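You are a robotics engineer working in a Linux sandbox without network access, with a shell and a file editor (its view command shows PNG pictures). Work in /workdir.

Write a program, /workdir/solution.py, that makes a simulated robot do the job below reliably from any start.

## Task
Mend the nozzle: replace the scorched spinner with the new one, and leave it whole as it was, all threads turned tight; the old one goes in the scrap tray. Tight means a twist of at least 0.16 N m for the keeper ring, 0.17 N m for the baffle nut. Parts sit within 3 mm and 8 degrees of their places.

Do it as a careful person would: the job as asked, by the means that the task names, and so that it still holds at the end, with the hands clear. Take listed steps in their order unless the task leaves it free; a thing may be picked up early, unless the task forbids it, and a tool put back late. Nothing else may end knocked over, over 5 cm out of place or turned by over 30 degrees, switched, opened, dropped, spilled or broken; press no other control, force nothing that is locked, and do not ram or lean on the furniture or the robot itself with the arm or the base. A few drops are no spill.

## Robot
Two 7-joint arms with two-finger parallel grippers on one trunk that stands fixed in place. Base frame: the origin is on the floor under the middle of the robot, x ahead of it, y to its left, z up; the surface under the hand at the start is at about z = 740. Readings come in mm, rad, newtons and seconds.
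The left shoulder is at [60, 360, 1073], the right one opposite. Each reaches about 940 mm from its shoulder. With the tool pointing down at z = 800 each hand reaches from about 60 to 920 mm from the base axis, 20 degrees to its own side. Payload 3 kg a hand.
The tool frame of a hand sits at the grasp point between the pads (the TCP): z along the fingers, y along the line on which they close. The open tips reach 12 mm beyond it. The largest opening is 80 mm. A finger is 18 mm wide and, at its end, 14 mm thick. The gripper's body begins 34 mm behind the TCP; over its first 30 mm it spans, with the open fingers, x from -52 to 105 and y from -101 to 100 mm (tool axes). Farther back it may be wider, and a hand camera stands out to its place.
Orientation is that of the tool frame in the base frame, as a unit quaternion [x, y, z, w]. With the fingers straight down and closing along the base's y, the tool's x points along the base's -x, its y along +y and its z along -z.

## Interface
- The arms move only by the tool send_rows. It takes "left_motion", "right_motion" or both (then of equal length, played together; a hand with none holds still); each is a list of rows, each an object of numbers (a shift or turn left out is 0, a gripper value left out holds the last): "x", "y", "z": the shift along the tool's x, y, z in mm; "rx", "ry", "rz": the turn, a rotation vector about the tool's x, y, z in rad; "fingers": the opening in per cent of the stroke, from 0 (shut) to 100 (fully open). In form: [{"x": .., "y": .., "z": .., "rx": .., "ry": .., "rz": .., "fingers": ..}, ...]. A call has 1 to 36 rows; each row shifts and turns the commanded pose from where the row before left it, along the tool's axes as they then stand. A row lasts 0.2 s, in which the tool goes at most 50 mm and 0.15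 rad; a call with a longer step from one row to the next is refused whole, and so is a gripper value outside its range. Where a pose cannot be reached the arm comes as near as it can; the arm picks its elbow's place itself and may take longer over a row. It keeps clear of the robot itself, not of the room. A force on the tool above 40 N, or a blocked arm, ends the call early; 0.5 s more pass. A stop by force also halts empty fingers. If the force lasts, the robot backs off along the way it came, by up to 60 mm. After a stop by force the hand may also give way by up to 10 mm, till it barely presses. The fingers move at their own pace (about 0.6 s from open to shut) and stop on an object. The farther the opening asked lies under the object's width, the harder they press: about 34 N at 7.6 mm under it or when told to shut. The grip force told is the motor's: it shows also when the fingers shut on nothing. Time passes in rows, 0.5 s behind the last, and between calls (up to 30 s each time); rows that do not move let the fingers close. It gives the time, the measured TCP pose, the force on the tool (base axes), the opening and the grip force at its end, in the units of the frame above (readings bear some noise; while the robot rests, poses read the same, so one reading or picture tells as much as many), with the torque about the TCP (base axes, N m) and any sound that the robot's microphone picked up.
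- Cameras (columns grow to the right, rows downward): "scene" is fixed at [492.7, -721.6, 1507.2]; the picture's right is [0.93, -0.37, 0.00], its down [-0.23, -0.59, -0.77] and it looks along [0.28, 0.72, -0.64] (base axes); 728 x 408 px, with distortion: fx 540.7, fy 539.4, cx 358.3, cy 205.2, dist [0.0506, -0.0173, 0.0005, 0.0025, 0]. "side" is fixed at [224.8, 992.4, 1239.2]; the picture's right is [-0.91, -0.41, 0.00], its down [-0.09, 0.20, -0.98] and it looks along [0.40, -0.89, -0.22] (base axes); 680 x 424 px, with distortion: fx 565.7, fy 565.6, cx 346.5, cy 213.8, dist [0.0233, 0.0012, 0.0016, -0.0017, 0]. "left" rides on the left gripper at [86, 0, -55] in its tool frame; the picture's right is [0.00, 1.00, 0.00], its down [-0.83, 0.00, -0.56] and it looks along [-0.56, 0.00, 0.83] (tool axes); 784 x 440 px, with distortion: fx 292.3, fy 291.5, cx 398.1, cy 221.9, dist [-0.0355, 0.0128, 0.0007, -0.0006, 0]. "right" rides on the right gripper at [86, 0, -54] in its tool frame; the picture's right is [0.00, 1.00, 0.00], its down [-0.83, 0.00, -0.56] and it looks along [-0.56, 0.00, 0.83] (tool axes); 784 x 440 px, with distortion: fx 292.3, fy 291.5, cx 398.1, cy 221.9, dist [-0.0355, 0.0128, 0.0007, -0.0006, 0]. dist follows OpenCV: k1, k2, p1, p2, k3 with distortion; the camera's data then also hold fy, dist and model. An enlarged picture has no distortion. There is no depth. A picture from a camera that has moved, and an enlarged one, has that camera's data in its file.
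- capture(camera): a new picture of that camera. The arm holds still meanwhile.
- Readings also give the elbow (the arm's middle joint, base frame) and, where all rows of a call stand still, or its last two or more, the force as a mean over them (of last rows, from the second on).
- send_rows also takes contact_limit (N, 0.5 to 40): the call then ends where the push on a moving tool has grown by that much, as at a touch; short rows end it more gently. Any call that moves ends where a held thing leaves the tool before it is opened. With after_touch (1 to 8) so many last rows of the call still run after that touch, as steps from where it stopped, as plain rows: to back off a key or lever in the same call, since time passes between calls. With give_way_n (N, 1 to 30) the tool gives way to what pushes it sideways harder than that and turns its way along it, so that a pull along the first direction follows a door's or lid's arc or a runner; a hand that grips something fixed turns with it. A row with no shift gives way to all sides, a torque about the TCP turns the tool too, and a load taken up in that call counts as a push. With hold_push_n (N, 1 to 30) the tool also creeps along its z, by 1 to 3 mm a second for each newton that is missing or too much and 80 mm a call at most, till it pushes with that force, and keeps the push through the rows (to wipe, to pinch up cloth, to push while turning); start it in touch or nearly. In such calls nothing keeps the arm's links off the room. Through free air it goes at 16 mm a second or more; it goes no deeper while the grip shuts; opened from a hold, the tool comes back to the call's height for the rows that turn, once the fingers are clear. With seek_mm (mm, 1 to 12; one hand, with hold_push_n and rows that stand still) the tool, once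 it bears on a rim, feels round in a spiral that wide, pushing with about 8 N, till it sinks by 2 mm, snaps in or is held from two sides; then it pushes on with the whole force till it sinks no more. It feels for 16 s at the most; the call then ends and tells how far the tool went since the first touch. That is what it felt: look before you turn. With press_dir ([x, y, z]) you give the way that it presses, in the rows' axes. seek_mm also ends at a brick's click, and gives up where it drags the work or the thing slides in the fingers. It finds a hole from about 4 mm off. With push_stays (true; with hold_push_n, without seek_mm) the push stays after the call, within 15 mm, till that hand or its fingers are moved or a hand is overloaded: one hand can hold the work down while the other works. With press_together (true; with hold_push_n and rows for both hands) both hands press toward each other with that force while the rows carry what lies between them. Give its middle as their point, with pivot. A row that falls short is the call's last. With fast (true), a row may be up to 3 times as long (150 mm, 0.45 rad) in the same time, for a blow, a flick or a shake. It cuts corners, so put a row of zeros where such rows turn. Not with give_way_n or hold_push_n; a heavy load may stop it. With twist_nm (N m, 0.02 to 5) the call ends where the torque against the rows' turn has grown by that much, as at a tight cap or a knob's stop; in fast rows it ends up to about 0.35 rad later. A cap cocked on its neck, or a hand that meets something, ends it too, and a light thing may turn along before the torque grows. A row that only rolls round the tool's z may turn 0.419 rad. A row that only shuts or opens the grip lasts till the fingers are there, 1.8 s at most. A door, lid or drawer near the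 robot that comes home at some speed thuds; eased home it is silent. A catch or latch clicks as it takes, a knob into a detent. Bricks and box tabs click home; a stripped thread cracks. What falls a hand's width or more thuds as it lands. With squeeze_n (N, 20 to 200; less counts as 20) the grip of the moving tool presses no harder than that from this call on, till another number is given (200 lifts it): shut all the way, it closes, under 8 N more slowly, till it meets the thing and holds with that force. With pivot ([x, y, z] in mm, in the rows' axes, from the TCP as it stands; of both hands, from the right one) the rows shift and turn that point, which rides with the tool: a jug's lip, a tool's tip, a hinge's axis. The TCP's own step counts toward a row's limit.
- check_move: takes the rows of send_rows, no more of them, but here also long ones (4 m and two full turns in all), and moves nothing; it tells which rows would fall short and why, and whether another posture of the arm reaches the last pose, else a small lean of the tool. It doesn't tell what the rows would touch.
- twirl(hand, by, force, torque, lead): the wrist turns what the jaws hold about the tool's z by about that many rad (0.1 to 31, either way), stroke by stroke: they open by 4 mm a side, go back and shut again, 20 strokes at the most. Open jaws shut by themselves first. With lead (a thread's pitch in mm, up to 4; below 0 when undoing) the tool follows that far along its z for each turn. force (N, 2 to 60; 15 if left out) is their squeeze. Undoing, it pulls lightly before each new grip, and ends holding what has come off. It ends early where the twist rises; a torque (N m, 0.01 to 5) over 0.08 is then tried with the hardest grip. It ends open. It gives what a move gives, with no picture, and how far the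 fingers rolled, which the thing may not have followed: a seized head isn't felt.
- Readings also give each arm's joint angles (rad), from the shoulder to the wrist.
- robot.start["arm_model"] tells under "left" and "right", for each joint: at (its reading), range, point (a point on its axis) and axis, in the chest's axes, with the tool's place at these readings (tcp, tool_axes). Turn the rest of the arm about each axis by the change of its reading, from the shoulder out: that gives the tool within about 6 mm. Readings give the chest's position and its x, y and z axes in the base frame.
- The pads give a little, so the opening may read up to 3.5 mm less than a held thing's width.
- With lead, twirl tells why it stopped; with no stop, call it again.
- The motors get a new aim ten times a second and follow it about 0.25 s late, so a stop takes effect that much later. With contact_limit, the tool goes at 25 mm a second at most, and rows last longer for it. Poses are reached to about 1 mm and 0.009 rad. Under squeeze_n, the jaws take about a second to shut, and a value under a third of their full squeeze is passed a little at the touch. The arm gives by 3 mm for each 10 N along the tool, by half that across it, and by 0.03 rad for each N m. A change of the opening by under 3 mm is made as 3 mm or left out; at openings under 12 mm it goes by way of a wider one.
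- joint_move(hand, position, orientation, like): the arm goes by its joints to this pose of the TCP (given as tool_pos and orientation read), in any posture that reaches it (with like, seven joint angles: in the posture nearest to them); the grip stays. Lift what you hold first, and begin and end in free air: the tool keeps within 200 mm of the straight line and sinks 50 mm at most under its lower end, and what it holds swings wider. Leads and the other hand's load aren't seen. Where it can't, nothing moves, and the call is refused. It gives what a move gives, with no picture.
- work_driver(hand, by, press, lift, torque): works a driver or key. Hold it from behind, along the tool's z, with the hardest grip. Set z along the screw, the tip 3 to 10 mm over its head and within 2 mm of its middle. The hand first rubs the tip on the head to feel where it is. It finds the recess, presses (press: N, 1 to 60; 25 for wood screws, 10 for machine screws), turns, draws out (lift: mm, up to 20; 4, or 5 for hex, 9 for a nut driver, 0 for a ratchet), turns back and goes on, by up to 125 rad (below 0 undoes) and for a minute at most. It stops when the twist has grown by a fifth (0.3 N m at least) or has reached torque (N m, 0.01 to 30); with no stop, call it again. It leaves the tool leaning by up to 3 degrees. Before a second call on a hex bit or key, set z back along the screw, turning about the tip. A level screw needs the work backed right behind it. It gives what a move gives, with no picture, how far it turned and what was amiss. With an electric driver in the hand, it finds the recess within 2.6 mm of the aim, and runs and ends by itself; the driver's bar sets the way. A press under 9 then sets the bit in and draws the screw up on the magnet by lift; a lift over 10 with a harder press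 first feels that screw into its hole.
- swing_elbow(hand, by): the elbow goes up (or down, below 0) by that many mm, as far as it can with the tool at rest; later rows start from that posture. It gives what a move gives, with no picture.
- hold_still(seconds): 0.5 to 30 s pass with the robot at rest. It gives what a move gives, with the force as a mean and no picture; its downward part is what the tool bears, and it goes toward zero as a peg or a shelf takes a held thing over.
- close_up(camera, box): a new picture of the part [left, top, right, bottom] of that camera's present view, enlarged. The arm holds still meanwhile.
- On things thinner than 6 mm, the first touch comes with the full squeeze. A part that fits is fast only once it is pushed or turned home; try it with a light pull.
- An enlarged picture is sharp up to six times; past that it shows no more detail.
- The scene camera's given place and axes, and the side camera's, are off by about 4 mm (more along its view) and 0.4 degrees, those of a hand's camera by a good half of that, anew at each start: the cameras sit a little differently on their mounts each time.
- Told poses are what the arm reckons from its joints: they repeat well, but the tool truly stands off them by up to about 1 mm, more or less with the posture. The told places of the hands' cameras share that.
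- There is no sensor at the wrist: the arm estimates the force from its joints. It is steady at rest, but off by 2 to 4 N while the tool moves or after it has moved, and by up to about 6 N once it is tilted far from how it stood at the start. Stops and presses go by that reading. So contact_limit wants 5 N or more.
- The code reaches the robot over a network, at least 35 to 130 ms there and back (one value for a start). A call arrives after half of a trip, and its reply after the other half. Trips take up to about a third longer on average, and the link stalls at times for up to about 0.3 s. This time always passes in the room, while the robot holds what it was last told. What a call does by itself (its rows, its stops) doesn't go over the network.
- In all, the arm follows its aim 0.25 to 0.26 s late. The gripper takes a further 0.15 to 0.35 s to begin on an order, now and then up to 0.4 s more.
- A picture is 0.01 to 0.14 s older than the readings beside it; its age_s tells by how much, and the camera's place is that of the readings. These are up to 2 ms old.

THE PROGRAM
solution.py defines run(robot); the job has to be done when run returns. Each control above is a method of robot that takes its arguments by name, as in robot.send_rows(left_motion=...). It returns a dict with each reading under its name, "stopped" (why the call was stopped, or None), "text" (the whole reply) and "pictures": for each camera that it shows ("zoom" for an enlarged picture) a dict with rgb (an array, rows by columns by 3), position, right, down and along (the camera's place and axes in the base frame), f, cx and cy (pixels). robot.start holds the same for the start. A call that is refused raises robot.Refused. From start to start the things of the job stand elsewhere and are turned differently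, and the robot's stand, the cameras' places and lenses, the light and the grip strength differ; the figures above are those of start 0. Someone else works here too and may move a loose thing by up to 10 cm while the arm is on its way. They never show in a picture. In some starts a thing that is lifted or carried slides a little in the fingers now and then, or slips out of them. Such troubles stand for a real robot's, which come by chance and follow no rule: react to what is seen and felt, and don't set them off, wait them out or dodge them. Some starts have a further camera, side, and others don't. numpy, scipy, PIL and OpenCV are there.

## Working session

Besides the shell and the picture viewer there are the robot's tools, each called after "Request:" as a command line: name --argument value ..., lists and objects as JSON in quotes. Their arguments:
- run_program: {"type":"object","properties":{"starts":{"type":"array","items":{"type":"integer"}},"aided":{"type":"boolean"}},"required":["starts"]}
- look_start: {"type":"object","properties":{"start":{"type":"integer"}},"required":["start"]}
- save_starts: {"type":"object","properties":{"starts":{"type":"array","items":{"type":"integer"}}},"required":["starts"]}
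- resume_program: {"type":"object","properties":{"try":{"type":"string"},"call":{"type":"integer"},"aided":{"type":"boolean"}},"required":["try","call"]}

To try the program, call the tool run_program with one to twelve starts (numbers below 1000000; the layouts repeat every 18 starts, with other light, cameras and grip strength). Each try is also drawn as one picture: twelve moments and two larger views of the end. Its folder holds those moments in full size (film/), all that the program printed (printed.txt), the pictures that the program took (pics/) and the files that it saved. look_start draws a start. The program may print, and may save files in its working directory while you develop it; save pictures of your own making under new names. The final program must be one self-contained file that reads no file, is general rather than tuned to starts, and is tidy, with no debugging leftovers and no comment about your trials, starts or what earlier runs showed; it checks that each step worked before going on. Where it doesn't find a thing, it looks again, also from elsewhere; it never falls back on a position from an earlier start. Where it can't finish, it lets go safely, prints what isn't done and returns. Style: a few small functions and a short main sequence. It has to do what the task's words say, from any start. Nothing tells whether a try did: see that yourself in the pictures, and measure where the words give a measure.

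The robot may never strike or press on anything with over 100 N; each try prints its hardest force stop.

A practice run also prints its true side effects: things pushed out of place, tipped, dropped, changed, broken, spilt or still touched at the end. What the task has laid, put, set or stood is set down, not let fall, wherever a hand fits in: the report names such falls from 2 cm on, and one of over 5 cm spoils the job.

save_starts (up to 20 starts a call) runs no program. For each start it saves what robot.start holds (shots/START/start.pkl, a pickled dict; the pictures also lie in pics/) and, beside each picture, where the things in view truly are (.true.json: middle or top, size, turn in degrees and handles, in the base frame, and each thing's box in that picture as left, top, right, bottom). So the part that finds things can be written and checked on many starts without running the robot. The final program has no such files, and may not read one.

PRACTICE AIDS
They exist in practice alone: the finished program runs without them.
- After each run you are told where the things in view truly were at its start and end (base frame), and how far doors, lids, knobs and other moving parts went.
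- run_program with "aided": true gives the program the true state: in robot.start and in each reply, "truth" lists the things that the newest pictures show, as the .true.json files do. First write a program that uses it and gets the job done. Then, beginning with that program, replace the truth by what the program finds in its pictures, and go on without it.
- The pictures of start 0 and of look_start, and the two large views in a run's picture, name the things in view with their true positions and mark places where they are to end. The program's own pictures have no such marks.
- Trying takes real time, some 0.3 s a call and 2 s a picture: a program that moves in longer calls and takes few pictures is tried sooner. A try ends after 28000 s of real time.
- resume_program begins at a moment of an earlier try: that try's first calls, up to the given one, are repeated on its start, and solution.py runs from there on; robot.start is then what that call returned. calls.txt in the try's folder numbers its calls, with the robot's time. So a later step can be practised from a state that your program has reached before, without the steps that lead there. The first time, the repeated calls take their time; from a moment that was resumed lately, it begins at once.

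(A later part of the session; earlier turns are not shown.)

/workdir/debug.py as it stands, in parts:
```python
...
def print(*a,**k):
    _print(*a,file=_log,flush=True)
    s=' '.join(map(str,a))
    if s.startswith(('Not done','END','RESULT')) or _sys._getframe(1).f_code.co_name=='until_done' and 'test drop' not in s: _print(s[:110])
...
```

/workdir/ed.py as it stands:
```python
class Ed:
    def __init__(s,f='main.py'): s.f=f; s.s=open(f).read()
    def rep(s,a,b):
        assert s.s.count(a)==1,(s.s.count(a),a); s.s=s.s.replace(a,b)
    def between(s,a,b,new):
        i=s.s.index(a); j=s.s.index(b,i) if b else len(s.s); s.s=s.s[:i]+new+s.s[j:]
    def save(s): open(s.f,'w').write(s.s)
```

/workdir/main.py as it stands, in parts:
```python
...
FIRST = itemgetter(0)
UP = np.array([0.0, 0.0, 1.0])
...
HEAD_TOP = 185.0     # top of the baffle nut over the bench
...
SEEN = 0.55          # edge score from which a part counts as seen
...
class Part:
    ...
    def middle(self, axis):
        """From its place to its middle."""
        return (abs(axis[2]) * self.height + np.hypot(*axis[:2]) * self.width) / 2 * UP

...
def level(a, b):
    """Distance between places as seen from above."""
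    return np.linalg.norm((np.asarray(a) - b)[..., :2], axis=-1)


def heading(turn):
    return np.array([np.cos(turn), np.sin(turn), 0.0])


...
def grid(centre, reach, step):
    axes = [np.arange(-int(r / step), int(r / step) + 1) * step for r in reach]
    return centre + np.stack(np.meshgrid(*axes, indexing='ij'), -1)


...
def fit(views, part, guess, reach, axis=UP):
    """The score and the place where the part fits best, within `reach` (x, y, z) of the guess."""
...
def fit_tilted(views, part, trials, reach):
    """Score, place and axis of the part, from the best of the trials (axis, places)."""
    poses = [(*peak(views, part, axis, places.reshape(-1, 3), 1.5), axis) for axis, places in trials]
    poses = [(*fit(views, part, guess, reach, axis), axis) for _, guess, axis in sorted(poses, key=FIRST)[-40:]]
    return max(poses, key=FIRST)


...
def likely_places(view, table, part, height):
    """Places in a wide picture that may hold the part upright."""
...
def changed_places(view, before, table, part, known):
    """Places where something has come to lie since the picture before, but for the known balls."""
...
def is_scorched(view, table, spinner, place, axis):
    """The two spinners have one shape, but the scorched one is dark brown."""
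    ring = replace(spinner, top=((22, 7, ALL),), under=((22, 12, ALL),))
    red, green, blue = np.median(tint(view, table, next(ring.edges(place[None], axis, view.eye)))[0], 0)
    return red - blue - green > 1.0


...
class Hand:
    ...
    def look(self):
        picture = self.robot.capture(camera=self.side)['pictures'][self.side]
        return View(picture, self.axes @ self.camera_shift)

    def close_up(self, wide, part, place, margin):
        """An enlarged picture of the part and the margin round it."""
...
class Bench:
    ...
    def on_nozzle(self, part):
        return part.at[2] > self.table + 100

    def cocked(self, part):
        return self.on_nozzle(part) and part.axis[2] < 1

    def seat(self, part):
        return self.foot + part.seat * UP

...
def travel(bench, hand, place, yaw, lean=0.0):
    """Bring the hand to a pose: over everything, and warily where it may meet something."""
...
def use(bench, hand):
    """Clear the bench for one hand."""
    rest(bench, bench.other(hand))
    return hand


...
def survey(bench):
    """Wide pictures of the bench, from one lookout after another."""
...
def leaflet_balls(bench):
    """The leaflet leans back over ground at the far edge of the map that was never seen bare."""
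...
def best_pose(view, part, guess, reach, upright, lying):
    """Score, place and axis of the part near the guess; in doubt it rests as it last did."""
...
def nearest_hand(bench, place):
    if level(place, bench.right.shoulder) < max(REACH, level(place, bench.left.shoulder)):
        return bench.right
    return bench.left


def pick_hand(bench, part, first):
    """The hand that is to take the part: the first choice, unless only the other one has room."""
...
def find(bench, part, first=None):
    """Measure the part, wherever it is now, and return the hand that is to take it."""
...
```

Request:
run_program --starts '[12,13,15,16,8,1,4,10]' --aided true

```text
start 12: the program ran to its end; ended at 303 s after 96 calls; force stops 0; side effects: none; picture: runs/030_start12/film.png
truly, at the start (base frame, mm): spinner middle [517.0, 83.0, 748.0], turned 5.0 degrees; baffle disc middle [660.0, -40.0, 909.0], turned -20.0 degrees; keeper ring middle [660.0, -40.0, 897.0], turned -20.0 degrees; baffle nut middle [660.0, -40.0, 919.0], turned -20.0 degrees; rubber bumper middle [660.0, -40.0, 883.0], turned -20.0 degrees; scrap top [728.0, 221.0, 744.0], turned -76.0 degrees; scrap tray middle [728.0, 221.0, 755.0], turned -76.0 degrees
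truly, at the end (base frame, mm): spinner middle [517.0, 83.0, 748.0], turned 5.0 degrees; baffle disc middle [660.0, -40.0, 909.0], turned -20.0 degrees; keeper ring middle [660.0, -40.0, 897.0], turned -20.0 degrees; baffle nut middle [769.0, 2.0, 746.0], turned 170.0 degrees; rubber bumper middle [509.0, -154.0, 767.0], turned 6.0 degrees; scorched spinner middle [660.0, -40.0, 888.0], turned -20.0 degrees; scrap top [728.0, 221.0, 744.0], turned -76.0 degrees
RESULT off le nut r45 -> [-77.  88.   6.] 0 #85
baffle nut: neither hand can get at it
baffle nut: neither hand can get at it
baffle nut: neither hand can get at it
baffle nut: neither hand can get at it
baffle nut: neither hand can get at it
RESULT FAILED take_off baffle nut
END

start 13: the program ran to its end; ended at 385 s after 162 calls; force stops 0; side effects: none; picture: runs/030_start13/film.png
truly, at the start (base frame, mm): spinner middle [571.0, 131.0, 748.0], turned 45.0 degrees; baffle disc middle [660.0, -90.0, 909.0], turned -20.0 degrees; keeper ring middle [660.0, -90.0, 897.0], turned -20.0 degrees; baffle nut middle [660.0, -90.0, 919.0], turned -20.0 degrees; rubber bumper middle [660.0, -90.0, 883.0], turned -20.0 degrees; scrap top [718.0, 156.0, 744.0], turned -110.0 degrees; scrap tray middle [718.0, 156.0, 755.0], turned -110.0 degrees
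truly, at the end (base frame, mm): spinner middle [571.0, 131.0, 748.0], turned 45.0 degrees; baffle disc middle [681.0, -132.0, 755.0], turned 38.0 degrees; keeper ring middle [660.0, -90.0, 897.0], turned -20.0 degrees; baffle nut middle [612.0, -274.0, 746.0], turned -170.0 degrees; rubber bumper middle [471.0, -90.0, 767.0], turned 12.0 degrees; scorched spinner middle [661.0, -90.0, 888.0], turned -20.0 degrees; scrap top [718.0, 156.0, 744.0], turned -110.0 degrees
RESULT off bumper r8 -> [ -0.  -0. 143.] 0 #56
RESULT off e disc r45 -> [31. 35. 14.] 12 #149
baffle disc: neither hand can get at it
baffle disc: neither hand can get at it
baffle disc: neither hand can get at it
baffle disc: neither hand can get at it
baffle disc: neither hand can get at it
RESULT FAILED take_off baffle disc
END

start 15: the program ran to its end; ended at 1452 s after 546 calls; force stops 0; side effects: none; picture: runs/030_start15/film.png
truly, at the start (base frame, mm): spinner middle [451.0, -130.0, 748.0], turned 122.0 degrees; baffle disc middle [660.0, -190.0, 909.0], turned -20.0 degrees; keeper ring middle [660.0, -190.0, 897.0], turned -20.0 degrees; baffle nut middle [660.0, -190.0, 919.0], turned -20.0 degrees; rubber bumper middle [660.0, -190.0, 883.0], turned -20.0 degrees; scrap top [739.0, 68.0, 744.0], turned -70.0 degrees
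truly, at the end (base frame, mm): spinner middle [660.0, -189.0, 888.0], turned 98.0 degrees; baffle disc middle [660.0, -189.0, 909.0], turned -66.0 degrees; keeper ring middle [660.0, -190.0, 897.0], turned 102.0 degrees; baffle nut middle [660.0, -190.0, 919.0], turned 49.0 degrees; rubber bumper middle [660.0, -190.0, 883.0], turned 1.0 degrees; scorched spinner middle [743.0, 72.0, 752.0], turned 34.0 degrees; scrap top [740.0, 69.0, 744.0], turned -69.0 degrees
RESULT off bumper r8 -> [ -0.  -9. 172.] 20 #56
RESULT off le nut r3 -> [-137.  -59.    6.] 180 #121
RESULT off e disc r35 -> [ 71. -41.   4.] 180 #148
RESULT off r ring r10 -> [  6.  -3. 167.] 12 #180
RESULT on pinner r4 -> [ -0.  -0. 148.] 0 #263
RESULT on le nut r45 -> [ 56. -89.   6.] 0 #430
RESULT on bumper r5 -> [  1.  -0. 144.] 0 #503
END

start 16: the program ran to its end; ended at 595 s after 228 calls; force stops 0; side effects: none; picture: runs/030_start16/film.png
truly, at the start (base frame, mm): spinner middle [629.0, -176.0, 748.0], turned -114.0 degrees; baffle disc middle [710.0, -90.0, 909.0], turned -20.0 degrees; keeper ring middle [710.0, -90.0, 897.0], turned -20.0 degrees; baffle nut middle [710.0, -90.0, 919.0], turned -20.0 degrees; rubber bumper middle [710.0, -90.0, 883.0], turned -20.0 degrees; scrap top [719.0, 81.0, 744.0], turned 103.0 degrees; scrap tray middle [719.0, 81.0, 755.0], turned 103.0 degrees
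truly, at the end (base frame, mm): spinner middle [629.0, -176.0, 748.0], turned -114.0 degrees; baffle disc middle [741.0, 12.0, 744.0], turned 156.0 degrees; keeper ring middle [691.0, -280.0, 748.0], turned -45.0 degrees; baffle nut middle [615.0, -39.0, 746.0], turned 48.0 degrees; rubber bumper middle [521.0, -88.0, 767.0], turned -20.0 degrees; scorched spinner middle [715.0, -96.0, 903.0], turned 1.0 degrees; scrap top [714.0, 99.0, 744.0], turned 94.0 degrees
RESULT off bumper r12 -> [ 15.  -5. 183.] 34 #56
RESULT off le nut r45 -> [ -13. -108.    6.] 180 #127
RESULT off e disc r8 -> [-107.  -10.    4.] 0 #156
RESULT off pinner r4 -> [  3.   7. 163.] 41 #216
scorched spinner: neither hand can get at it
scorched spinner: neither hand can get at it
scorched spinner: neither hand can get at it
scorched spinner: neither hand can get at it
scorched spinner: neither hand can get at it
RESULT FAILED scrap scorched spinner
END

start 8: the program ran to its end; ended at 353 s after 150 calls; force stops 0; side effects: fn nut on the floor; picture: runs/030_start8/film.png
truly, at the start (base frame, mm): spinner middle [473.0, 128.0, 748.0], turned 109.0 degrees; baffle disc middle [660.0, 10.0, 909.0], turned -20.0 degrees; keeper ring middle [660.0, 10.0, 897.0], turned -20.0 degrees; baffle nut middle [660.0, 10.0, 919.0], turned -20.0 degrees; rubber bumper middle [660.0, 10.0, 883.0], turned -20.0 degrees; scrap top [717.0, 167.0, 744.0], turned -170.0 degrees
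truly, at the end (base frame, mm): spinner middle [473.0, 128.0, 748.0], turned 109.0 degrees; baffle disc middle [791.0, 31.0, 744.0], turned -22.0 degrees; keeper ring middle [660.0, 10.0, 897.0], turned -20.0 degrees; baffle nut middle [55.0, -414.0, 6.0], turned 99.0 degrees; rubber bumper middle [559.0, -150.0, 767.0], turned 7.0 degrees; scorched spinner middle [660.0, 10.0, 888.0], turned -21.0 degrees; scrap top [717.0, 167.0, 744.0], turned -170.0 degrees
RESULT off bumper r8 -> [  0.   0. 144.] 0 #56
RESULT off le nut r45 -> [ 634. -380. -734.] 0 #129
RESULT off e disc r8 -> [-72. 112.   4.] 0 #143
baffle disc: neither hand can get at it
baffle disc: neither hand can get at it
baffle disc: neither hand can get at it
baffle disc: neither hand can get at it
baffle disc: neither hand can get at it
RESULT FAILED take_off baffle disc
END

start 1: the program ran to its end; ended at 1236 s after 704 calls; force stops 0; side effects: fn keeper is still touched; picture: runs/030_start1/film.png
truly, at the start (base frame, mm): spinner middle [618.0, -155.0, 748.0], turned 56.0 degrees; baffle disc middle [660.0, -40.0, 909.0], turned -20.0 degrees; keeper ring middle [660.0, -40.0, 897.0], turned -20.0 degrees; baffle nut middle [660.0, -40.0, 919.0], turned -20.0 degrees; rubber bumper middle [660.0, -40.0, 883.0], turned -20.0 degrees; scrap top [549.0, 99.0, 744.0], turned -51.0 degrees; scrap tray middle [549.0, 99.0, 755.0], turned -51.0 degrees
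truly, at the end (base frame, mm): spinner middle [660.0, -41.0, 888.0], turned 159.0 degrees; baffle disc middle [508.0, -173.0, 744.0], turned 23.0 degrees; keeper ring middle [147.0, -285.0, 748.0], turned -152.0 degrees; baffle nut middle [755.0, -330.0, 753.0], turned -131.0 degrees; rubber bumper middle [468.0, -42.0, 767.0], turned -47.0 degrees; scorched spinner middle [552.0, 104.0, 752.0], turned 29.0 degrees; scrap top [549.0, 99.0, 744.0], turned -51.0 degrees
RESULT off bumper r3 -> [-10.  -1. 173.] 21 #57
RESULT off le nut r4 -> [233. 197.  13.] 90 #128
RESULT off r ring r14 -> [  3.  -0. 164.] 26 #179
RESULT off pinner r4 -> [  3.  -5. 163.] 37 #233
RESULT on r ring r45 -> [ 417. -385.    8.] 180 #337
keeper ring: it is nowhere to be seen
keeper ring: it is nowhere to be seen
keeper ring: it is nowhere to be seen
keeper ring: it is nowhere to be seen
keeper ring: it is nowhere to be seen
RESULT FAILED put_on keeper ring
END

start 4: the program ran to its end; ended at 985 s after 517 calls; force stops 0; side effects: fn teeth on the floor; picture: runs/030_start4/film.png
truly, at the start (base frame, mm): spinner middle [712.0, -22.0, 748.0], turned -113.0 degrees; baffle disc middle [660.0, -140.0, 909.0], turned -20.0 degrees; keeper ring middle [660.0, -140.0, 897.0], turned -20.0 degrees; baffle nut middle [660.0, -140.0, 919.0], turned -20.0 degrees; rubber bumper middle [660.0, -140.0, 883.0], turned -20.0 degrees; scrap top [721.0, 114.0, 744.0], turned -103.0 degrees; scrap tray middle [721.0, 114.0, 755.0], turned -103.0 degrees
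truly, at the end (base frame, mm): spinner middle [-308.0, -482.0, 8.0], turned 2.0 degrees; baffle disc middle [482.0, -206.0, 744.0], turned -4.0 degrees; keeper ring middle [498.0, -43.0, 748.0], turned -87.0 degrees; baffle nut middle [849.0, -422.0, 746.0], turned -170.0 degrees; rubber bumper middle [634.0, -329.0, 767.0], turned -45.0 degrees; scorched spinner middle [700.0, 115.0, 752.0], turned -7.0 degrees; scrap top [722.0, 114.0, 744.0], turned -103.0 degrees
RESULT off le nut r4 -> [191. 281.   5.] 180 #86
RESULT off r ring r12 -> [ -3.  -2. 163.] 26 #137
RESULT off pinner r45 -> [ 80. 187.   7.] 180 #195
RESULT on pinner r4 -> [  7.  -3. 162.] 41 #285
RESULT off pinner r4 -> [ 563. -195.   23.] 90 #319
new spinner: the fingers closed to 26.0 mm, not on the part
new spinner: it is nowhere to be seen
new spinner: the fingers closed to 26.0 mm, not on the part
new spinner: the arm does not reach there
RESULT FAILED put_on new spinner
END

start 10: the program ran to its end; ended at 1123 s after 490 calls; force stops 0; side effects: none; picture: runs/030_start10/film.png
truly, at the start (base frame, mm): spinner middle [548.0, -133.0, 748.0], turned -115.0 degrees; baffle disc middle [660.0, -140.0, 909.0], turned -20.0 degrees; keeper ring middle [660.0, -140.0, 897.0], turned -20.0 degrees; baffle nut middle [660.0, -140.0, 919.0], turned -20.0 degrees; rubber bumper middle [660.0, -140.0, 883.0], turned -20.0 degrees; scrap top [707.0, 92.0, 744.0], turned -107.0 degrees; scrap tray middle [707.0, 92.0, 755.0], turned -107.0 degrees
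truly, at the end (base frame, mm): spinner middle [661.0, -140.0, 888.0], turned 107.0 degrees; baffle disc middle [660.0, -140.0, 909.0], turned 13.0 degrees; keeper ring middle [660.0, -140.0, 897.0], turned 160.0 degrees; baffle nut middle [764.0, -89.0, 746.0], turned 120.0 degrees; rubber bumper middle [571.0, -310.0, 767.0], turned -18.0 degrees; scorched spinner middle [705.0, 96.0, 752.0], turned 125.0 degrees; scrap top [707.0, 92.0, 744.0], turned -107.0 degrees
RESULT off bumper r12 -> [ -9. -15. 184.] 35 #56
RESULT off le nut r3 -> [-90.  73.   6.] 0 #129
RESULT off e disc r35 -> [ 263. -202.    4.] 0 #157
RESULT off pinner r4 -> [  2.  -7. 163.] 41 #211
RESULT on pinner r12 -> [239. -84.   8.] 0 #291
RESULT on r ring r14 -> [ -2.   2. 164.] 24 #336
RESULT on e disc r8 -> [-177.   28.    4.] 180 #429
baffle nut: no pose of the hand has room there
baffle nut: neither hand can get at it
baffle nut: neither hand can get at it
baffle nut: neither hand can get at it
baffle nut: neither hand can get at it
baffle nut: neither hand can get at it
RESULT FAILED put_on baffle nut
END
```

```bash
cd /workdir && L() { grep -vE "^      (alt)|check:" runs/030_start$1/log.txt | sed -e 's/send_ //; s/np.float64//g; s/  */ /g' | cut -c1-${3:-200}; }; echo S16; L 16 | grep -A70 "RESULT off pinner" | grep -E -A1 "score 0.[4-9]" | head -8;  echo S4; L 4 | tac | grep -m1 -B200 "RESULT off pinner" | tac | grep -E -B14 -m1 "closed to"; for s in 12 13 15 16 8 1 4 10; do grep -c leant runs/030_start$s/log.txt; done | tr '\n' ' '
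```

```text
S16
S4
 COLOUR new spinner [-0.26 -0.49 -0.84] brown 1.07
 FIT40 search new spinner [690.85 84.55 740.5 ] score 0.28 d_guess [-13.15 6.55 0. ] err [998.85 566.55 740.5 ] tilt 0 yaw 2.0
 COLOUR new spinner [ 0.05 -0.22 -1.27] brown 1.54
 look_round new spinner #335
 #336 769s right=9 [659.9, -140.1, 989.6] yaw 1.00 lean 0.00 F [-0.1, -2.4, -1.8] gap 80.0 
 #339 772s right=8 [659.9, -139.7, 991.0] yaw -0.00 lean -0.00 F [-0.7, -2.0, -1.6] gap 80.0 
 #342 774s right=8 [660.2, -140.1, 991.1] yaw -1.00 lean -0.00 F [1.6, -3.7, -1.9] gap 80.0 
 FIT41 look_round new spinner [ 660.94 -138.86 873.65] score 0.34 d_guess [ 1.4 -0.45 -1.35] err [968.94 343.14 879.82] tilt 0 yaw 2.0
 grasp new spinner #344
 #345 778s right=1 [660.2, -140.2, 991.2] yaw -1.00 lean -0.00 F [1.6, -3.8, -1.9] gap 62.0 
 #346 780s right=7 [659.2, -139.6, 952.6] yaw -0.07 lean 0.00 F [0.1, -2.6, -0.9] gap 62.0 
 #347 781s right=2 conta=10 [659.4, -139.5, 950.1] yaw -0.07 lean 0.00 F [0.9, -2.7, -0.6] gap 62.0 
 #348 785s right=14 conta=8 [659.2, -139.7, 895.5] yaw -0.07 lean 0.00 F [-1.7, -1.9, -2.2] gap 62.0 
 #349 786s right=1 squee=200 [659.0, -139.8, 895.2] yaw -0.07 lean 0.00 F [0.1, -1.8, -1.8] gap 26.0 
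new spinner: the fingers closed to 26.0 mm, not on the part
0 0 0 0 0 0 0 0 
```

```bash
cd /workdir && L() { grep -vE "^      (alt)|check:" runs/030_start$1/log.txt | sed -e 's/send_ //; s/np.float64//g; s/  */ /g' | cut -c1-${3:-200}; }; grep -A60 "RESULT off pinner" runs/030_start16/log.txt | grep -E "FIT|alt|COL" | sed 's/  */ /g' | cut -c1-150 | head -14; grep -n "FIT.*scorched" runs/030_start16/log.txt | tail -1 | cut -c1-30; python3 - <<'E'
import pickle,glob
for f in sorted(glob.glob('/workdir/runs/030_start16/fit*.pkl'))[-3:]: print(f)
E
grep -E "left_=" runs/030_start16/log.txt | sed -e 's/send_ //; s/  */ /g' | cut -c1-130 | head -12
```

```text
 FIT39 search scorched spinner [697.3 161.45 740.1 ] score 0.26 d_guess [-4.7 13.45 0. ] err [ -17.7 257.45 -154.9 ] tilt 41 yaw 1.0
 COLOUR scorched spinner [ 0.28 -0.05 -1.1 ] brown 1.42
 FIT40 search scorched spinner [734. 164.85 740.1 ] score 0.10 d_guess [-14. 4.85 0. ] err [ 19. 260.85 -154.9 ] tilt 41 yaw 1.0
 COLOUR scorched spinner [ 0.03 -0.06 -0.29] brown 0.38
 FIT41 search scorched spinner [705.95 50.3 740.1 ] score 0.15 d_guess [-12.05 12.3 0. ] err [ -9.05 146.3 -154.9 ] tilt 41 yaw 1.0
 COLOUR scorched spinner [-0.05 -0.4 -1.1 ] brown 1.45
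 FIT42 search scorched spinner [684.85 147. 740.1 ] score 0.29 d_guess [-13.15 5. 0. ] err [ -30.15 243. -154.9 ] tilt 41 yaw 1.0
 alt [ 0.1 -0.99 0. ] [690. 151.15 740.1 ] score 0.42 err [ -25. 247.15 -139.4 ]
 alt [-0.1 -0.99 0. ] [690. 149.5 740.1] score 0.46 err [ -25. 245.5 -139.4]
 alt [-0.05 -1. 0. ] [690.75 150.25 740.1 ] score 0.44 err [ -24.25 246.25 -139.4 ]
 alt [ 0. -1. 0.] [689.15 151. 740.1 ] score 0.47 err [ -25.85 247. -139.4 ]
 COLOUR scorched spinner [ 0.41 0.07 -1.22] brown 1.56
 FIT43 search scorched spinner [741.9 145.6 740.1] score 0.12 d_guess [-2.1 -6.4 0. ] err [ 26.9 241.6 -154.9] tilt 41 yaw 1.0
 COLOUR scorched spinner [ 0.35 0. -1.49] brown 1.84
272:  FIT44 search scorched sp
/workdir/runs/030_start16/fit042.pkl
/workdir/runs/030_start16/fit043.pkl
/workdir/runs/030_start16/fit044.pkl
 #1 2s left_=9 [399.3, 470.2, 1089.4] yaw -0.00 lean -0.00 F [0.1, -0.6, -1.5] gap 80.0 
```

```bash
cd /workdir && python3 - <<'E'
from ed import Ed
e=Ed()
e.rep("FOREARM_BOX = ((-50, -90, -58), (250, 90, 58))    # from the wrist, x toward the elbow","FOREARM_BOX = ((-45, -60, -57), (250, 90, 57))    # from the wrist, x toward the elbow")
e.rep("LEANS = (-0.45, -0.35, -0.2, 0.0, 0.35, 0.7, 0.95)","LEANS = (-0.45, -0.35, -0.2, 0.0, 0.1, 0.2, 0.35, 0.5, 0.7, 0.95)")
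e.between("def search(","def inspect",'''def guesses(bench, wide, before, part, height):
    """Places in a wide picture that are worth a closer look, and whether a thing is new there."""
    known = [(other.at + other.middle(other.axis), np.hypot(other.width, other.height) / 2 + 3)
             for other in bench.parts if other is not part and other.at is not None]
    for place in likely_places(wide, bench.table, part, height):
        if all(level(place, middle) > radius for middle, radius in known):
            yield place, False
    if before:
        head = [(bench.foot + up * UP, 42) for up in (125, 165)]
        yield from ((place, True) for place in changed_places(wide, before, bench.table, part, known + head))


def search(bench, part, height):
    """The best sighting (margin, place, axis) on the bench of a part that rests at that height."""
    raised, best = height > bench.table, UNSEEN
    reach = (14, 14, 4 * raised)
    for wide, before in zip_longest(survey(bench), bench.before):
        for guess, fresh in guesses(bench, wide, before, part, height):
            if (level(guess, bench.leaflet[:, :3]) < 30).sum() > 8:
                continue
            view = bench.right.close_up(wide, part, guess, reach)
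            score, place, axis = best_pose(view, part, guess, reach, raised, fresh)
            if part in (bench.old, bench.new):
                score *= is_scorched(wide, bench.table, part, place, axis) == (part is bench.old)
            least = SEEN + (0.05 if raised else -0.07 if fresh else 0.25)
            best = max(best, (score - least, place, axis), key=FIRST)
        if best[0] > SURE:
            break
    return best


def look_round(bench, part):
    """The best sighting, from three sides, of a part on the nozzle: level, or cocked on the stem."""
    hand, guess, views = use(bench, bench.right), bench.seat(part) + 16 * UP, []
    for yaw in (1.0, 0.0, -1.0):
        travel(bench, hand, bench.foot + (HEAD_TOP + 65) * UP, yaw)
        views.append(hand.close_up(hand.look(), part, guess, 15))
    heights, offsets = grid(guess, (0, 0, 18), 1.5)[0], np.arange(1.5, 18, 1.5)[:, None, None]
    trials = [(np.cos(tilt) * UP + np.sin(tilt) * heading(turn), heights + offsets * heading(turn))
              for tilt in np.radians(range(11, 57, 5)) for turn in np.radians(range(0, 360, 8))]
    poses = fit_tilted(views, part, trials, (2, 2, 2)), (*fit(views, part, guess, (1, 1, 18)), UP)
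    score, place, axis = max(poses, key=FIRST)
    return score - SEEN + 0.15, place, axis


''')
e.rep('''        if not search(bench, part, bench.table):
            look_round(bench, part)
            if bench.cocked(part):
                return bench.right
        elif last is not None and level(last, part.at) < 5:
            return pick_hand(bench, part, None)
''','''        sighting = search(bench, part, bench.table)
        if sighting[0] <= SURE:
            sighting = max(sighting, look_round(bench, part), key=FIRST)
        _, part.at, part.axis = sighting
        if part.at is not None and (bench.cocked(part) or last is not None and level(last, part.at) < 5):
            return pick_hand(bench, part, None)
''')
e.rep('''    if not search(bench, bumper, bench.table + bumper.seat):
''','''    bumper.at = search(bench, bumper, bench.table + bumper.seat)[1]
    if bumper.at is None:
''')
e.rep('''    bench.leaflet = leaflet_balls(bench)
    if not search(bench, part, bench.table):
''','''    bench.leaflet = leaflet_balls(bench)
    _, part.at, part.axis = search(bench, part, bench.table)
    if part.at is None:
''')
e.rep("LOOKOUTS =","SURE = 0.15          # margin of a sighting from which the search for a better one ends\nUNSEEN = 0.0, None, UP\nLOOKOUTS =")
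e.rep('''    first = first or nearest_hand(bench, part.at)
''','''    first = bench.right if bench.on_nozzle(part) else first or nearest_hand(bench, part.at)
''')
e.rep("hand = find(bench, part, bringer if near and not bench.on_nozzle(part) else None)","hand = find(bench, part, bringer if near else None)")
e.save()
E
grep -n "def find(" -A18 main.py; cat main.py debug.py > solution.py; python3 -c "import solution"; rm -f log.txt
```

```text
707:def find(bench, part, first=None):
708-    """Measure the part, wherever it is now, and return the hand that is to take it."""
709-    for _ in range(3):
710-        if part.at is not None and not bench.cocked(part):
711-            hand = pick_hand(bench, part, first)
712-            if inspect(bench, hand, part):
713-                return hand
714-        first, last = None, part.at
715-        sighting = search(bench, part, bench.table)
716-        if sighting[0] <= SURE:
717-            sighting = max(sighting, look_round(bench, part), key=FIRST)
718-        _, part.at, part.axis = sighting
719-        if part.at is not None and (bench.cocked(part) or last is not None and level(last, part.at) < 5):
720-            return pick_hand(bench, part, None)
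721-    raise Mishap('it is nowhere to be seen')
722-
723-
724-def find_nozzle(bench, nut):
725-    """See the nozzle, feel its height and axis, and set the hand's camera right by them."""
```

Request:
run_program --starts '[112,113,114,115,116,117,118,119,120,121,122,123]' --aided true

```text
start 112: the program ran to its end; ended at 1175 s after 445 calls; force stops 0; side effects: none; picture: runs/031_start112/film.png
truly, at the start (base frame, mm): spinner middle [712.0, -22.0, 748.0], turned -113.0 degrees; baffle disc middle [660.0, -140.0, 909.0], turned -20.0 degrees; keeper ring middle [660.0, -140.0, 897.0], turned -20.0 degrees; baffle nut middle [660.0, -140.0, 919.0], turned -20.0 degrees; rubber bumper middle [660.0, -140.0, 883.0], turned -20.0 degrees; scrap top [721.0, 114.0, 744.0], turned -103.0 degrees
truly, at the end (base frame, mm): spinner middle [660.0, -140.0, 888.0], turned 92.0 degrees; baffle disc middle [660.0, -140.0, 909.0], turned -22.0 degrees; keeper ring middle [660.0, -140.0, 897.0], turned 135.0 degrees; baffle nut middle [660.0, -140.0, 919.0], turned 142.0 degrees; rubber bumper middle [660.0, -140.0, 883.0], turned -17.0 degrees; scorched spinner middle [723.0, 117.0, 752.0], turned 179.0 degrees; scrap top [721.0, 114.0, 744.0], turned -103.0 degrees
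keeper ring: the fingers closed to 0.0 mm, not on the part
END sim 1174 s, real 561 s, cpu 39

start 113: the program ran to its end; ended at 1077 s after 338 calls; force stops 0; side effects: none; picture: runs/031_start113/film.png
truly, at the start (base frame, mm): spinner middle [743.0, -39.0, 748.0], turned -11.0 degrees; baffle disc middle [710.0, -140.0, 909.0], turned -20.0 degrees; keeper ring middle [710.0, -140.0, 897.0], turned -20.0 degrees; baffle nut middle [710.0, -140.0, 919.0], turned -20.0 degrees; rubber bumper middle [710.0, -140.0, 883.0], turned -20.0 degrees; scrap top [575.0, 9.0, 744.0], turned 135.0 degrees; scrap tray middle [575.0, 9.0, 755.0], turned 135.0 degrees
truly, at the end (base frame, mm): spinner middle [711.0, -140.0, 888.0], turned -115.0 degrees; baffle disc middle [710.0, -139.0, 909.0], turned -19.0 degrees; keeper ring middle [710.0, -140.0, 897.0], turned 161.0 degrees; baffle nut middle [710.0, -140.0, 919.0], turned 135.0 degrees; rubber bumper middle [710.0, -140.0, 883.0], turned -21.0 degrees; scorched spinner middle [581.0, 10.0, 752.0], turned 57.0 degrees; scrap top [575.0, 9.0, 744.0], turned 135.0 degrees
END sim 1077 s, real 469 s, cpu 19

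start 114: the program ran to its end; ended at 1098 s after 361 calls; force stops 0; side effects: none; picture: runs/031_start114/film.png
truly, at the start (base frame, mm): spinner middle [547.0, 14.0, 748.0], turned 163.0 degrees; baffle disc middle [760.0, -90.0, 909.0], turned -20.0 degrees; keeper ring middle [760.0, -90.0, 897.0], turned -20.0 degrees; baffle nut middle [760.0, -90.0, 919.0], turned -20.0 degrees; rubber bumper middle [760.0, -90.0, 883.0], turned -20.0 degrees; scrap top [746.0, 65.0, 744.0], turned -100.0 degrees
truly, at the end (base frame, mm): spinner middle [761.0, -90.0, 888.0], turned 128.0 degrees; baffle disc middle [760.0, -90.0, 909.0], turned -19.0 degrees; keeper ring middle [760.0, -90.0, 897.0], turned 3.0 degrees; baffle nut middle [760.0, -90.0, 919.0], turned 144.0 degrees; rubber bumper middle [760.0, -90.0, 883.0], turned -27.0 degrees; scorched spinner middle [749.0, 66.0, 752.0], turned 135.0 degrees; scrap top [746.0, 65.0, 744.0], turned -100.0 degrees
scorched spinner: the arm does not reach there
END sim 1098 s, real 508 s, cpu 20

start 115: the program ran to its end; ended at 1157 s after 403 calls; force stops 0; side effects: none; picture: runs/031_start115/film.png
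truly, at the start (base frame, mm): spinner middle [694.0, -162.0, 748.0], turned 35.0 degrees; baffle disc middle [760.0, -90.0, 909.0], turned -20.0 degrees; keeper ring middle [760.0, -90.0, 897.0], turned -20.0 degrees; baffle nut middle [760.0, -90.0, 919.0], turned -20.0 degrees; rubber bumper middle [760.0, -90.0, 883.0], turned -20.0 degrees; scrap top [596.0, 116.0, 744.0], turned 18.0 degrees
truly, at the end (base frame, mm): spinner middle [760.0, -90.0, 888.0], turned 26.0 degrees; baffle disc middle [760.0, -91.0, 909.0], turned -20.0 degrees; keeper ring middle [760.0, -90.0, 897.0], turned 166.0 degrees; baffle nut middle [760.0, -90.0, 919.0], turned 142.0 degrees; rubber bumper middle [760.0, -90.0, 883.0], turned -16.0 degrees; scorched spinner middle [600.0, 120.0, 752.0], turned 57.0 degrees; scrap top [596.0, 117.0, 744.0], turned 18.0 degrees
END sim 1157 s, real 545 s, cpu 35

start 116: the program ran to its end; ended at 1066 s after 336 calls; force stops 0; side effects: none; picture: runs/031_start116/film.png
truly, at the start (base frame, mm): spinner middle [473.0, 128.0, 748.0], turned 109.0 degrees; baffle disc middle [660.0, 10.0, 909.0], turned -20.0 degrees; keeper ring middle [660.0, 10.0, 897.0], turned -20.0 degrees; baffle nut middle [660.0, 10.0, 919.0], turned -20.0 degrees; rubber bumper middle [660.0, 10.0, 883.0], turned -20.0 degrees; scorched spinner middle [660.0, 10.0, 888.0], turned -20.0 degrees; scrap top [717.0, 167.0, 744.0], turned -170.0 degrees; leaflet middle [964.0, -101.0, 873.0], turned -81.0 degrees
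truly, at the end (base frame, mm): spinner middle [660.0, 10.0, 888.0], turned 58.0 degrees; baffle disc middle [660.0, 11.0, 909.0], turned -20.0 degrees; keeper ring middle [660.0, 10.0, 897.0], turned 160.0 degrees; baffle nut middle [660.0, 10.0, 919.0], turned 141.0 degrees; rubber bumper middle [660.0, 10.0, 883.0], turned -16.0 degrees; scorched spinner middle [714.0, 168.0, 752.0], turned -55.0 degrees; scrap top [717.0, 167.0, 744.0], turned -170.0 degrees
END sim 1066 s, real 474 s, cpu 20

start 117: the program ran to its end; ended at 1156 s after 368 calls; force stops 0; side effects: none; picture: runs/031_start117/film.png
truly, at the start (base frame, mm): spinner middle [567.0, -103.0, 748.0], turned 20.0 degrees; baffle disc middle [660.0, -190.0, 909.0], turned -20.0 degrees; keeper ring middle [660.0, -190.0, 897.0], turned -20.0 degrees; baffle nut middle [660.0, -190.0, 919.0], turned -20.0 degrees; rubber bumper middle [660.0, -190.0, 883.0], turned -20.0 degrees; scrap top [814.0, 48.0, 744.0], turned -63.0 degrees
truly, at the end (base frame, mm): spinner middle [660.0, -190.0, 888.0], turned 11.0 degrees; baffle disc middle [659.0, -190.0, 909.0], turned -20.0 degrees; keeper ring middle [660.0, -190.0, 897.0], turned -145.0 degrees; baffle nut middle [660.0, -190.0, 919.0], turned 143.0 degrees; rubber bumper middle [660.0, -190.0, 883.0], turned -16.0 degrees; scorched spinner middle [818.0, 42.0, 752.0], turned 49.0 degrees; scrap top [815.0, 48.0, 744.0], turned -63.0 degrees
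keeper ring: it slipped out of the fingers
END sim 1156 s, real 543 s, cpu 36

start 118: the program ran to its end; ended at 1078 s after 318 calls; force stops 0; side effects: none; picture: runs/031_start118/film.png
truly, at the start (base frame, mm): spinner middle [548.0, -133.0, 748.0], turned -115.0 degrees; baffle disc middle [660.0, -140.0, 909.0], turned -20.0 degrees; keeper ring middle [660.0, -140.0, 897.0], turned -20.0 degrees; baffle nut middle [660.0, -140.0, 919.0], turned -20.0 degrees; rubber bumper middle [660.0, -140.0, 883.0], turned -20.0 degrees; scrap top [707.0, 92.0, 744.0], turned -107.0 degrees
truly, at the end (base frame, mm): spinner middle [660.0, -139.0, 888.0], turned -90.0 degrees; baffle disc middle [660.0, -140.0, 909.0], turned -20.0 degrees; keeper ring middle [660.0, -140.0, 897.0], turned -2.0 degrees; baffle nut middle [660.0, -140.0, 919.0], turned 143.0 degrees; rubber bumper middle [660.0, -140.0, 883.0], turned -22.0 degrees; scorched spinner middle [711.0, 99.0, 752.0], turned -2.0 degrees; scrap top [707.0, 92.0, 744.0], turned -107.0 degrees
END sim 1078 s, real 464 s, cpu 24

start 119: the program ran to its end; ended at 1179 s after 403 calls; force stops 0; side effects: none; picture: runs/031_start119/film.png
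truly, at the start (base frame, mm): spinner middle [774.0, -218.0, 748.0], turned -48.0 degrees; baffle disc middle [760.0, -90.0, 909.0], turned -20.0 degrees; keeper ring middle [760.0, -90.0, 897.0], turned -20.0 degrees; baffle nut middle [760.0, -90.0, 919.0], turned -20.0 degrees; rubber bumper middle [760.0, -90.0, 883.0], turned -20.0 degrees; scrap top [752.0, 150.0, 744.0], turned -57.0 degrees; scrap tray middle [752.0, 150.0, 755.0], turned -57.0 degrees
truly, at the end (base frame, mm): spinner middle [760.0, -89.0, 888.0], turned -145.0 degrees; baffle disc middle [760.0, -89.0, 909.0], turned -20.0 degrees; keeper ring middle [760.0, -90.0, 897.0], turned 4.0 degrees; baffle nut middle [760.0, -90.0, 919.0], turned 143.0 degrees; rubber bumper middle [760.0, -90.0, 883.0], turned -17.0 degrees; scorched spinner middle [757.0, 149.0, 752.0], turned 60.0 degrees; scrap top [752.0, 150.0, 744.0], turned -57.0 degrees
scorched spinner: it slipped out of the fingers
END sim 1179 s, real 540 s, cpu 23

start 120: the program ran to its end; ended at 502 s after 438 calls; force stops 0; side effects: fn bumper is still touched; picture: runs/031_start120/film.png
truly, at the start (base frame, mm): spinner middle [517.0, 83.0, 748.0], turned 5.0 degrees; baffle disc middle [660.0, -40.0, 909.0], turned -20.0 degrees; keeper ring middle [660.0, -40.0, 897.0], turned -20.0 degrees; baffle nut middle [660.0, -40.0, 919.0], turned -20.0 degrees; rubber bumper middle [660.0, -40.0, 883.0], turned -20.0 degrees; scrap top [728.0, 221.0, 744.0], turned -76.0 degrees
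truly, at the end (base frame, mm): spinner middle [517.0, 83.0, 748.0], turned 5.0 degrees; baffle disc middle [660.0, -40.0, 909.0], turned -20.0 degrees; keeper ring middle [660.0, -40.0, 897.0], turned -20.0 degrees; baffle nut middle [660.0, -40.0, 919.0], turned -20.0 degrees; rubber bumper middle [112.0, -119.0, 767.0], turned -13.0 degrees; scorched spinner middle [660.0, -40.0, 888.0], turned -20.0 degrees; scrap top [728.0, 221.0, 744.0], turned -76.0 degrees
rubber bumper: it slipped out of the fingers
rubber bumper: it is nowhere to be seen
rubber bumper: it is nowhere to be seen
rubber bumper: it is nowhere to be seen
rubber bumper: it is nowhere to be seen
rubber bumper: it is nowhere to be seen
Not done: take off - rubber bumper
Not done: take off - baffle nut
Not done: take off - baffle disc
Not done: take off - keeper ring
Not done: scrap - scorched spinner
Not done: put on - new spinner
Not done: put on - keeper ring
Not done: put on - baffle disc
Not done: put on - baffle nut
Not done: put on - rubber bumper
END sim 502 s, real 511 s, cpu 118

start 121: the program ran to its end; ended at 1093 s after 368 calls; force stops 0; side effects: none; picture: runs/031_start121/film.png
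truly, at the start (base frame, mm): spinner middle [571.0, 132.0, 748.0], turned 45.0 degrees; baffle disc middle [660.0, -90.0, 909.0], turned -20.0 degrees; keeper ring middle [660.0, -90.0, 897.0], turned -20.0 degrees; baffle nut middle [660.0, -90.0, 919.0], turned -20.0 degrees; rubber bumper middle [660.0, -90.0, 883.0], turned -20.0 degrees; scrap top [718.0, 156.0, 744.0], turned -110.0 degrees; scrap tray middle [718.0, 156.0, 755.0], turned -110.0 degrees
truly, at the end (base frame, mm): spinner middle [660.0, -90.0, 888.0], turned 3.0 degrees; baffle disc middle [660.0, -90.0, 909.0], turned -20.0 degrees; keeper ring middle [660.0, -90.0, 897.0], turned 159.0 degrees; baffle nut middle [660.0, -90.0, 919.0], turned 141.0 degrees; rubber bumper middle [660.0, -90.0, 883.0], turned -22.0 degrees; scorched spinner middle [721.0, 156.0, 752.0], turned 15.0 degrees; scrap top [718.0, 156.0, 744.0], turned -110.0 degrees
END sim 1093 s, real 482 s, cpu 26

start 122: the program ran to its end; ended at 1055 s after 335 calls; force stops 0; side effects: none; picture: runs/031_start122/film.png
truly, at the start (base frame, mm): spinner middle [626.0, 7.0, 748.0], turned -69.0 degrees; baffle disc middle [710.0, -90.0, 909.0], turned -20.0 degrees; keeper ring middle [710.0, -90.0, 897.0], turned -20.0 degrees; baffle nut middle [710.0, -90.0, 919.0], turned -20.0 degrees; rubber bumper middle [710.0, -90.0, 883.0], turned -20.0 degrees; scrap top [762.0, 192.0, 744.0], turned -58.0 degrees; scrap tray middle [762.0, 192.0, 755.0], turned -58.0 degrees
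truly, at the end (base frame, mm): spinner middle [710.0, -89.0, 888.0], turned -69.0 degrees; baffle disc middle [710.0, -90.0, 909.0], turned -20.0 degrees; keeper ring middle [710.0, -90.0, 897.0], turned 161.0 degrees; baffle nut middle [710.0, -90.0, 919.0], turned 141.0 degrees; rubber bumper middle [710.0, -90.0, 883.0], turned -4.0 degrees; scorched spinner middle [768.0, 193.0, 752.0], turned 49.0 degrees; scrap top [762.0, 192.0, 744.0], turned -58.0 degrees
END sim 1055 s, real 464 s, cpu 18

start 123: the program ran to its end; ended at 1048 s after 316 calls; force stops 0; side effects: none; picture: runs/031_start123/film.png
truly, at the start (base frame, mm): spinner middle [451.0, -130.0, 748.0], turned 122.0 degrees; baffle disc middle [660.0, -190.0, 909.0], turned -20.0 degrees; keeper ring middle [660.0, -190.0, 897.0], turned -20.0 degrees; baffle nut middle [660.0, -190.0, 919.0], turned -20.0 degrees; rubber bumper middle [660.0, -190.0, 883.0], turned -20.0 degrees; scrap top [739.0, 68.0, 744.0], turned -70.0 degrees
truly, at the end (base frame, mm): spinner middle [660.0, -190.0, 888.0], turned 88.0 degrees; baffle disc middle [660.0, -190.0, 909.0], turned -20.0 degrees; keeper ring middle [660.0, -190.0, 897.0], turned 139.0 degrees; baffle nut middle [660.0, -190.0, 919.0], turned 145.0 degrees; rubber bumper middle [660.0, -190.0, 883.0], turned -33.0 degrees; scorched spinner middle [742.0, 71.0, 752.0], turned 152.0 degrees; scrap top [740.0, 68.0, 744.0], turned -70.0 degrees
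END sim 1048 s, real 460 s, cpu 27
```

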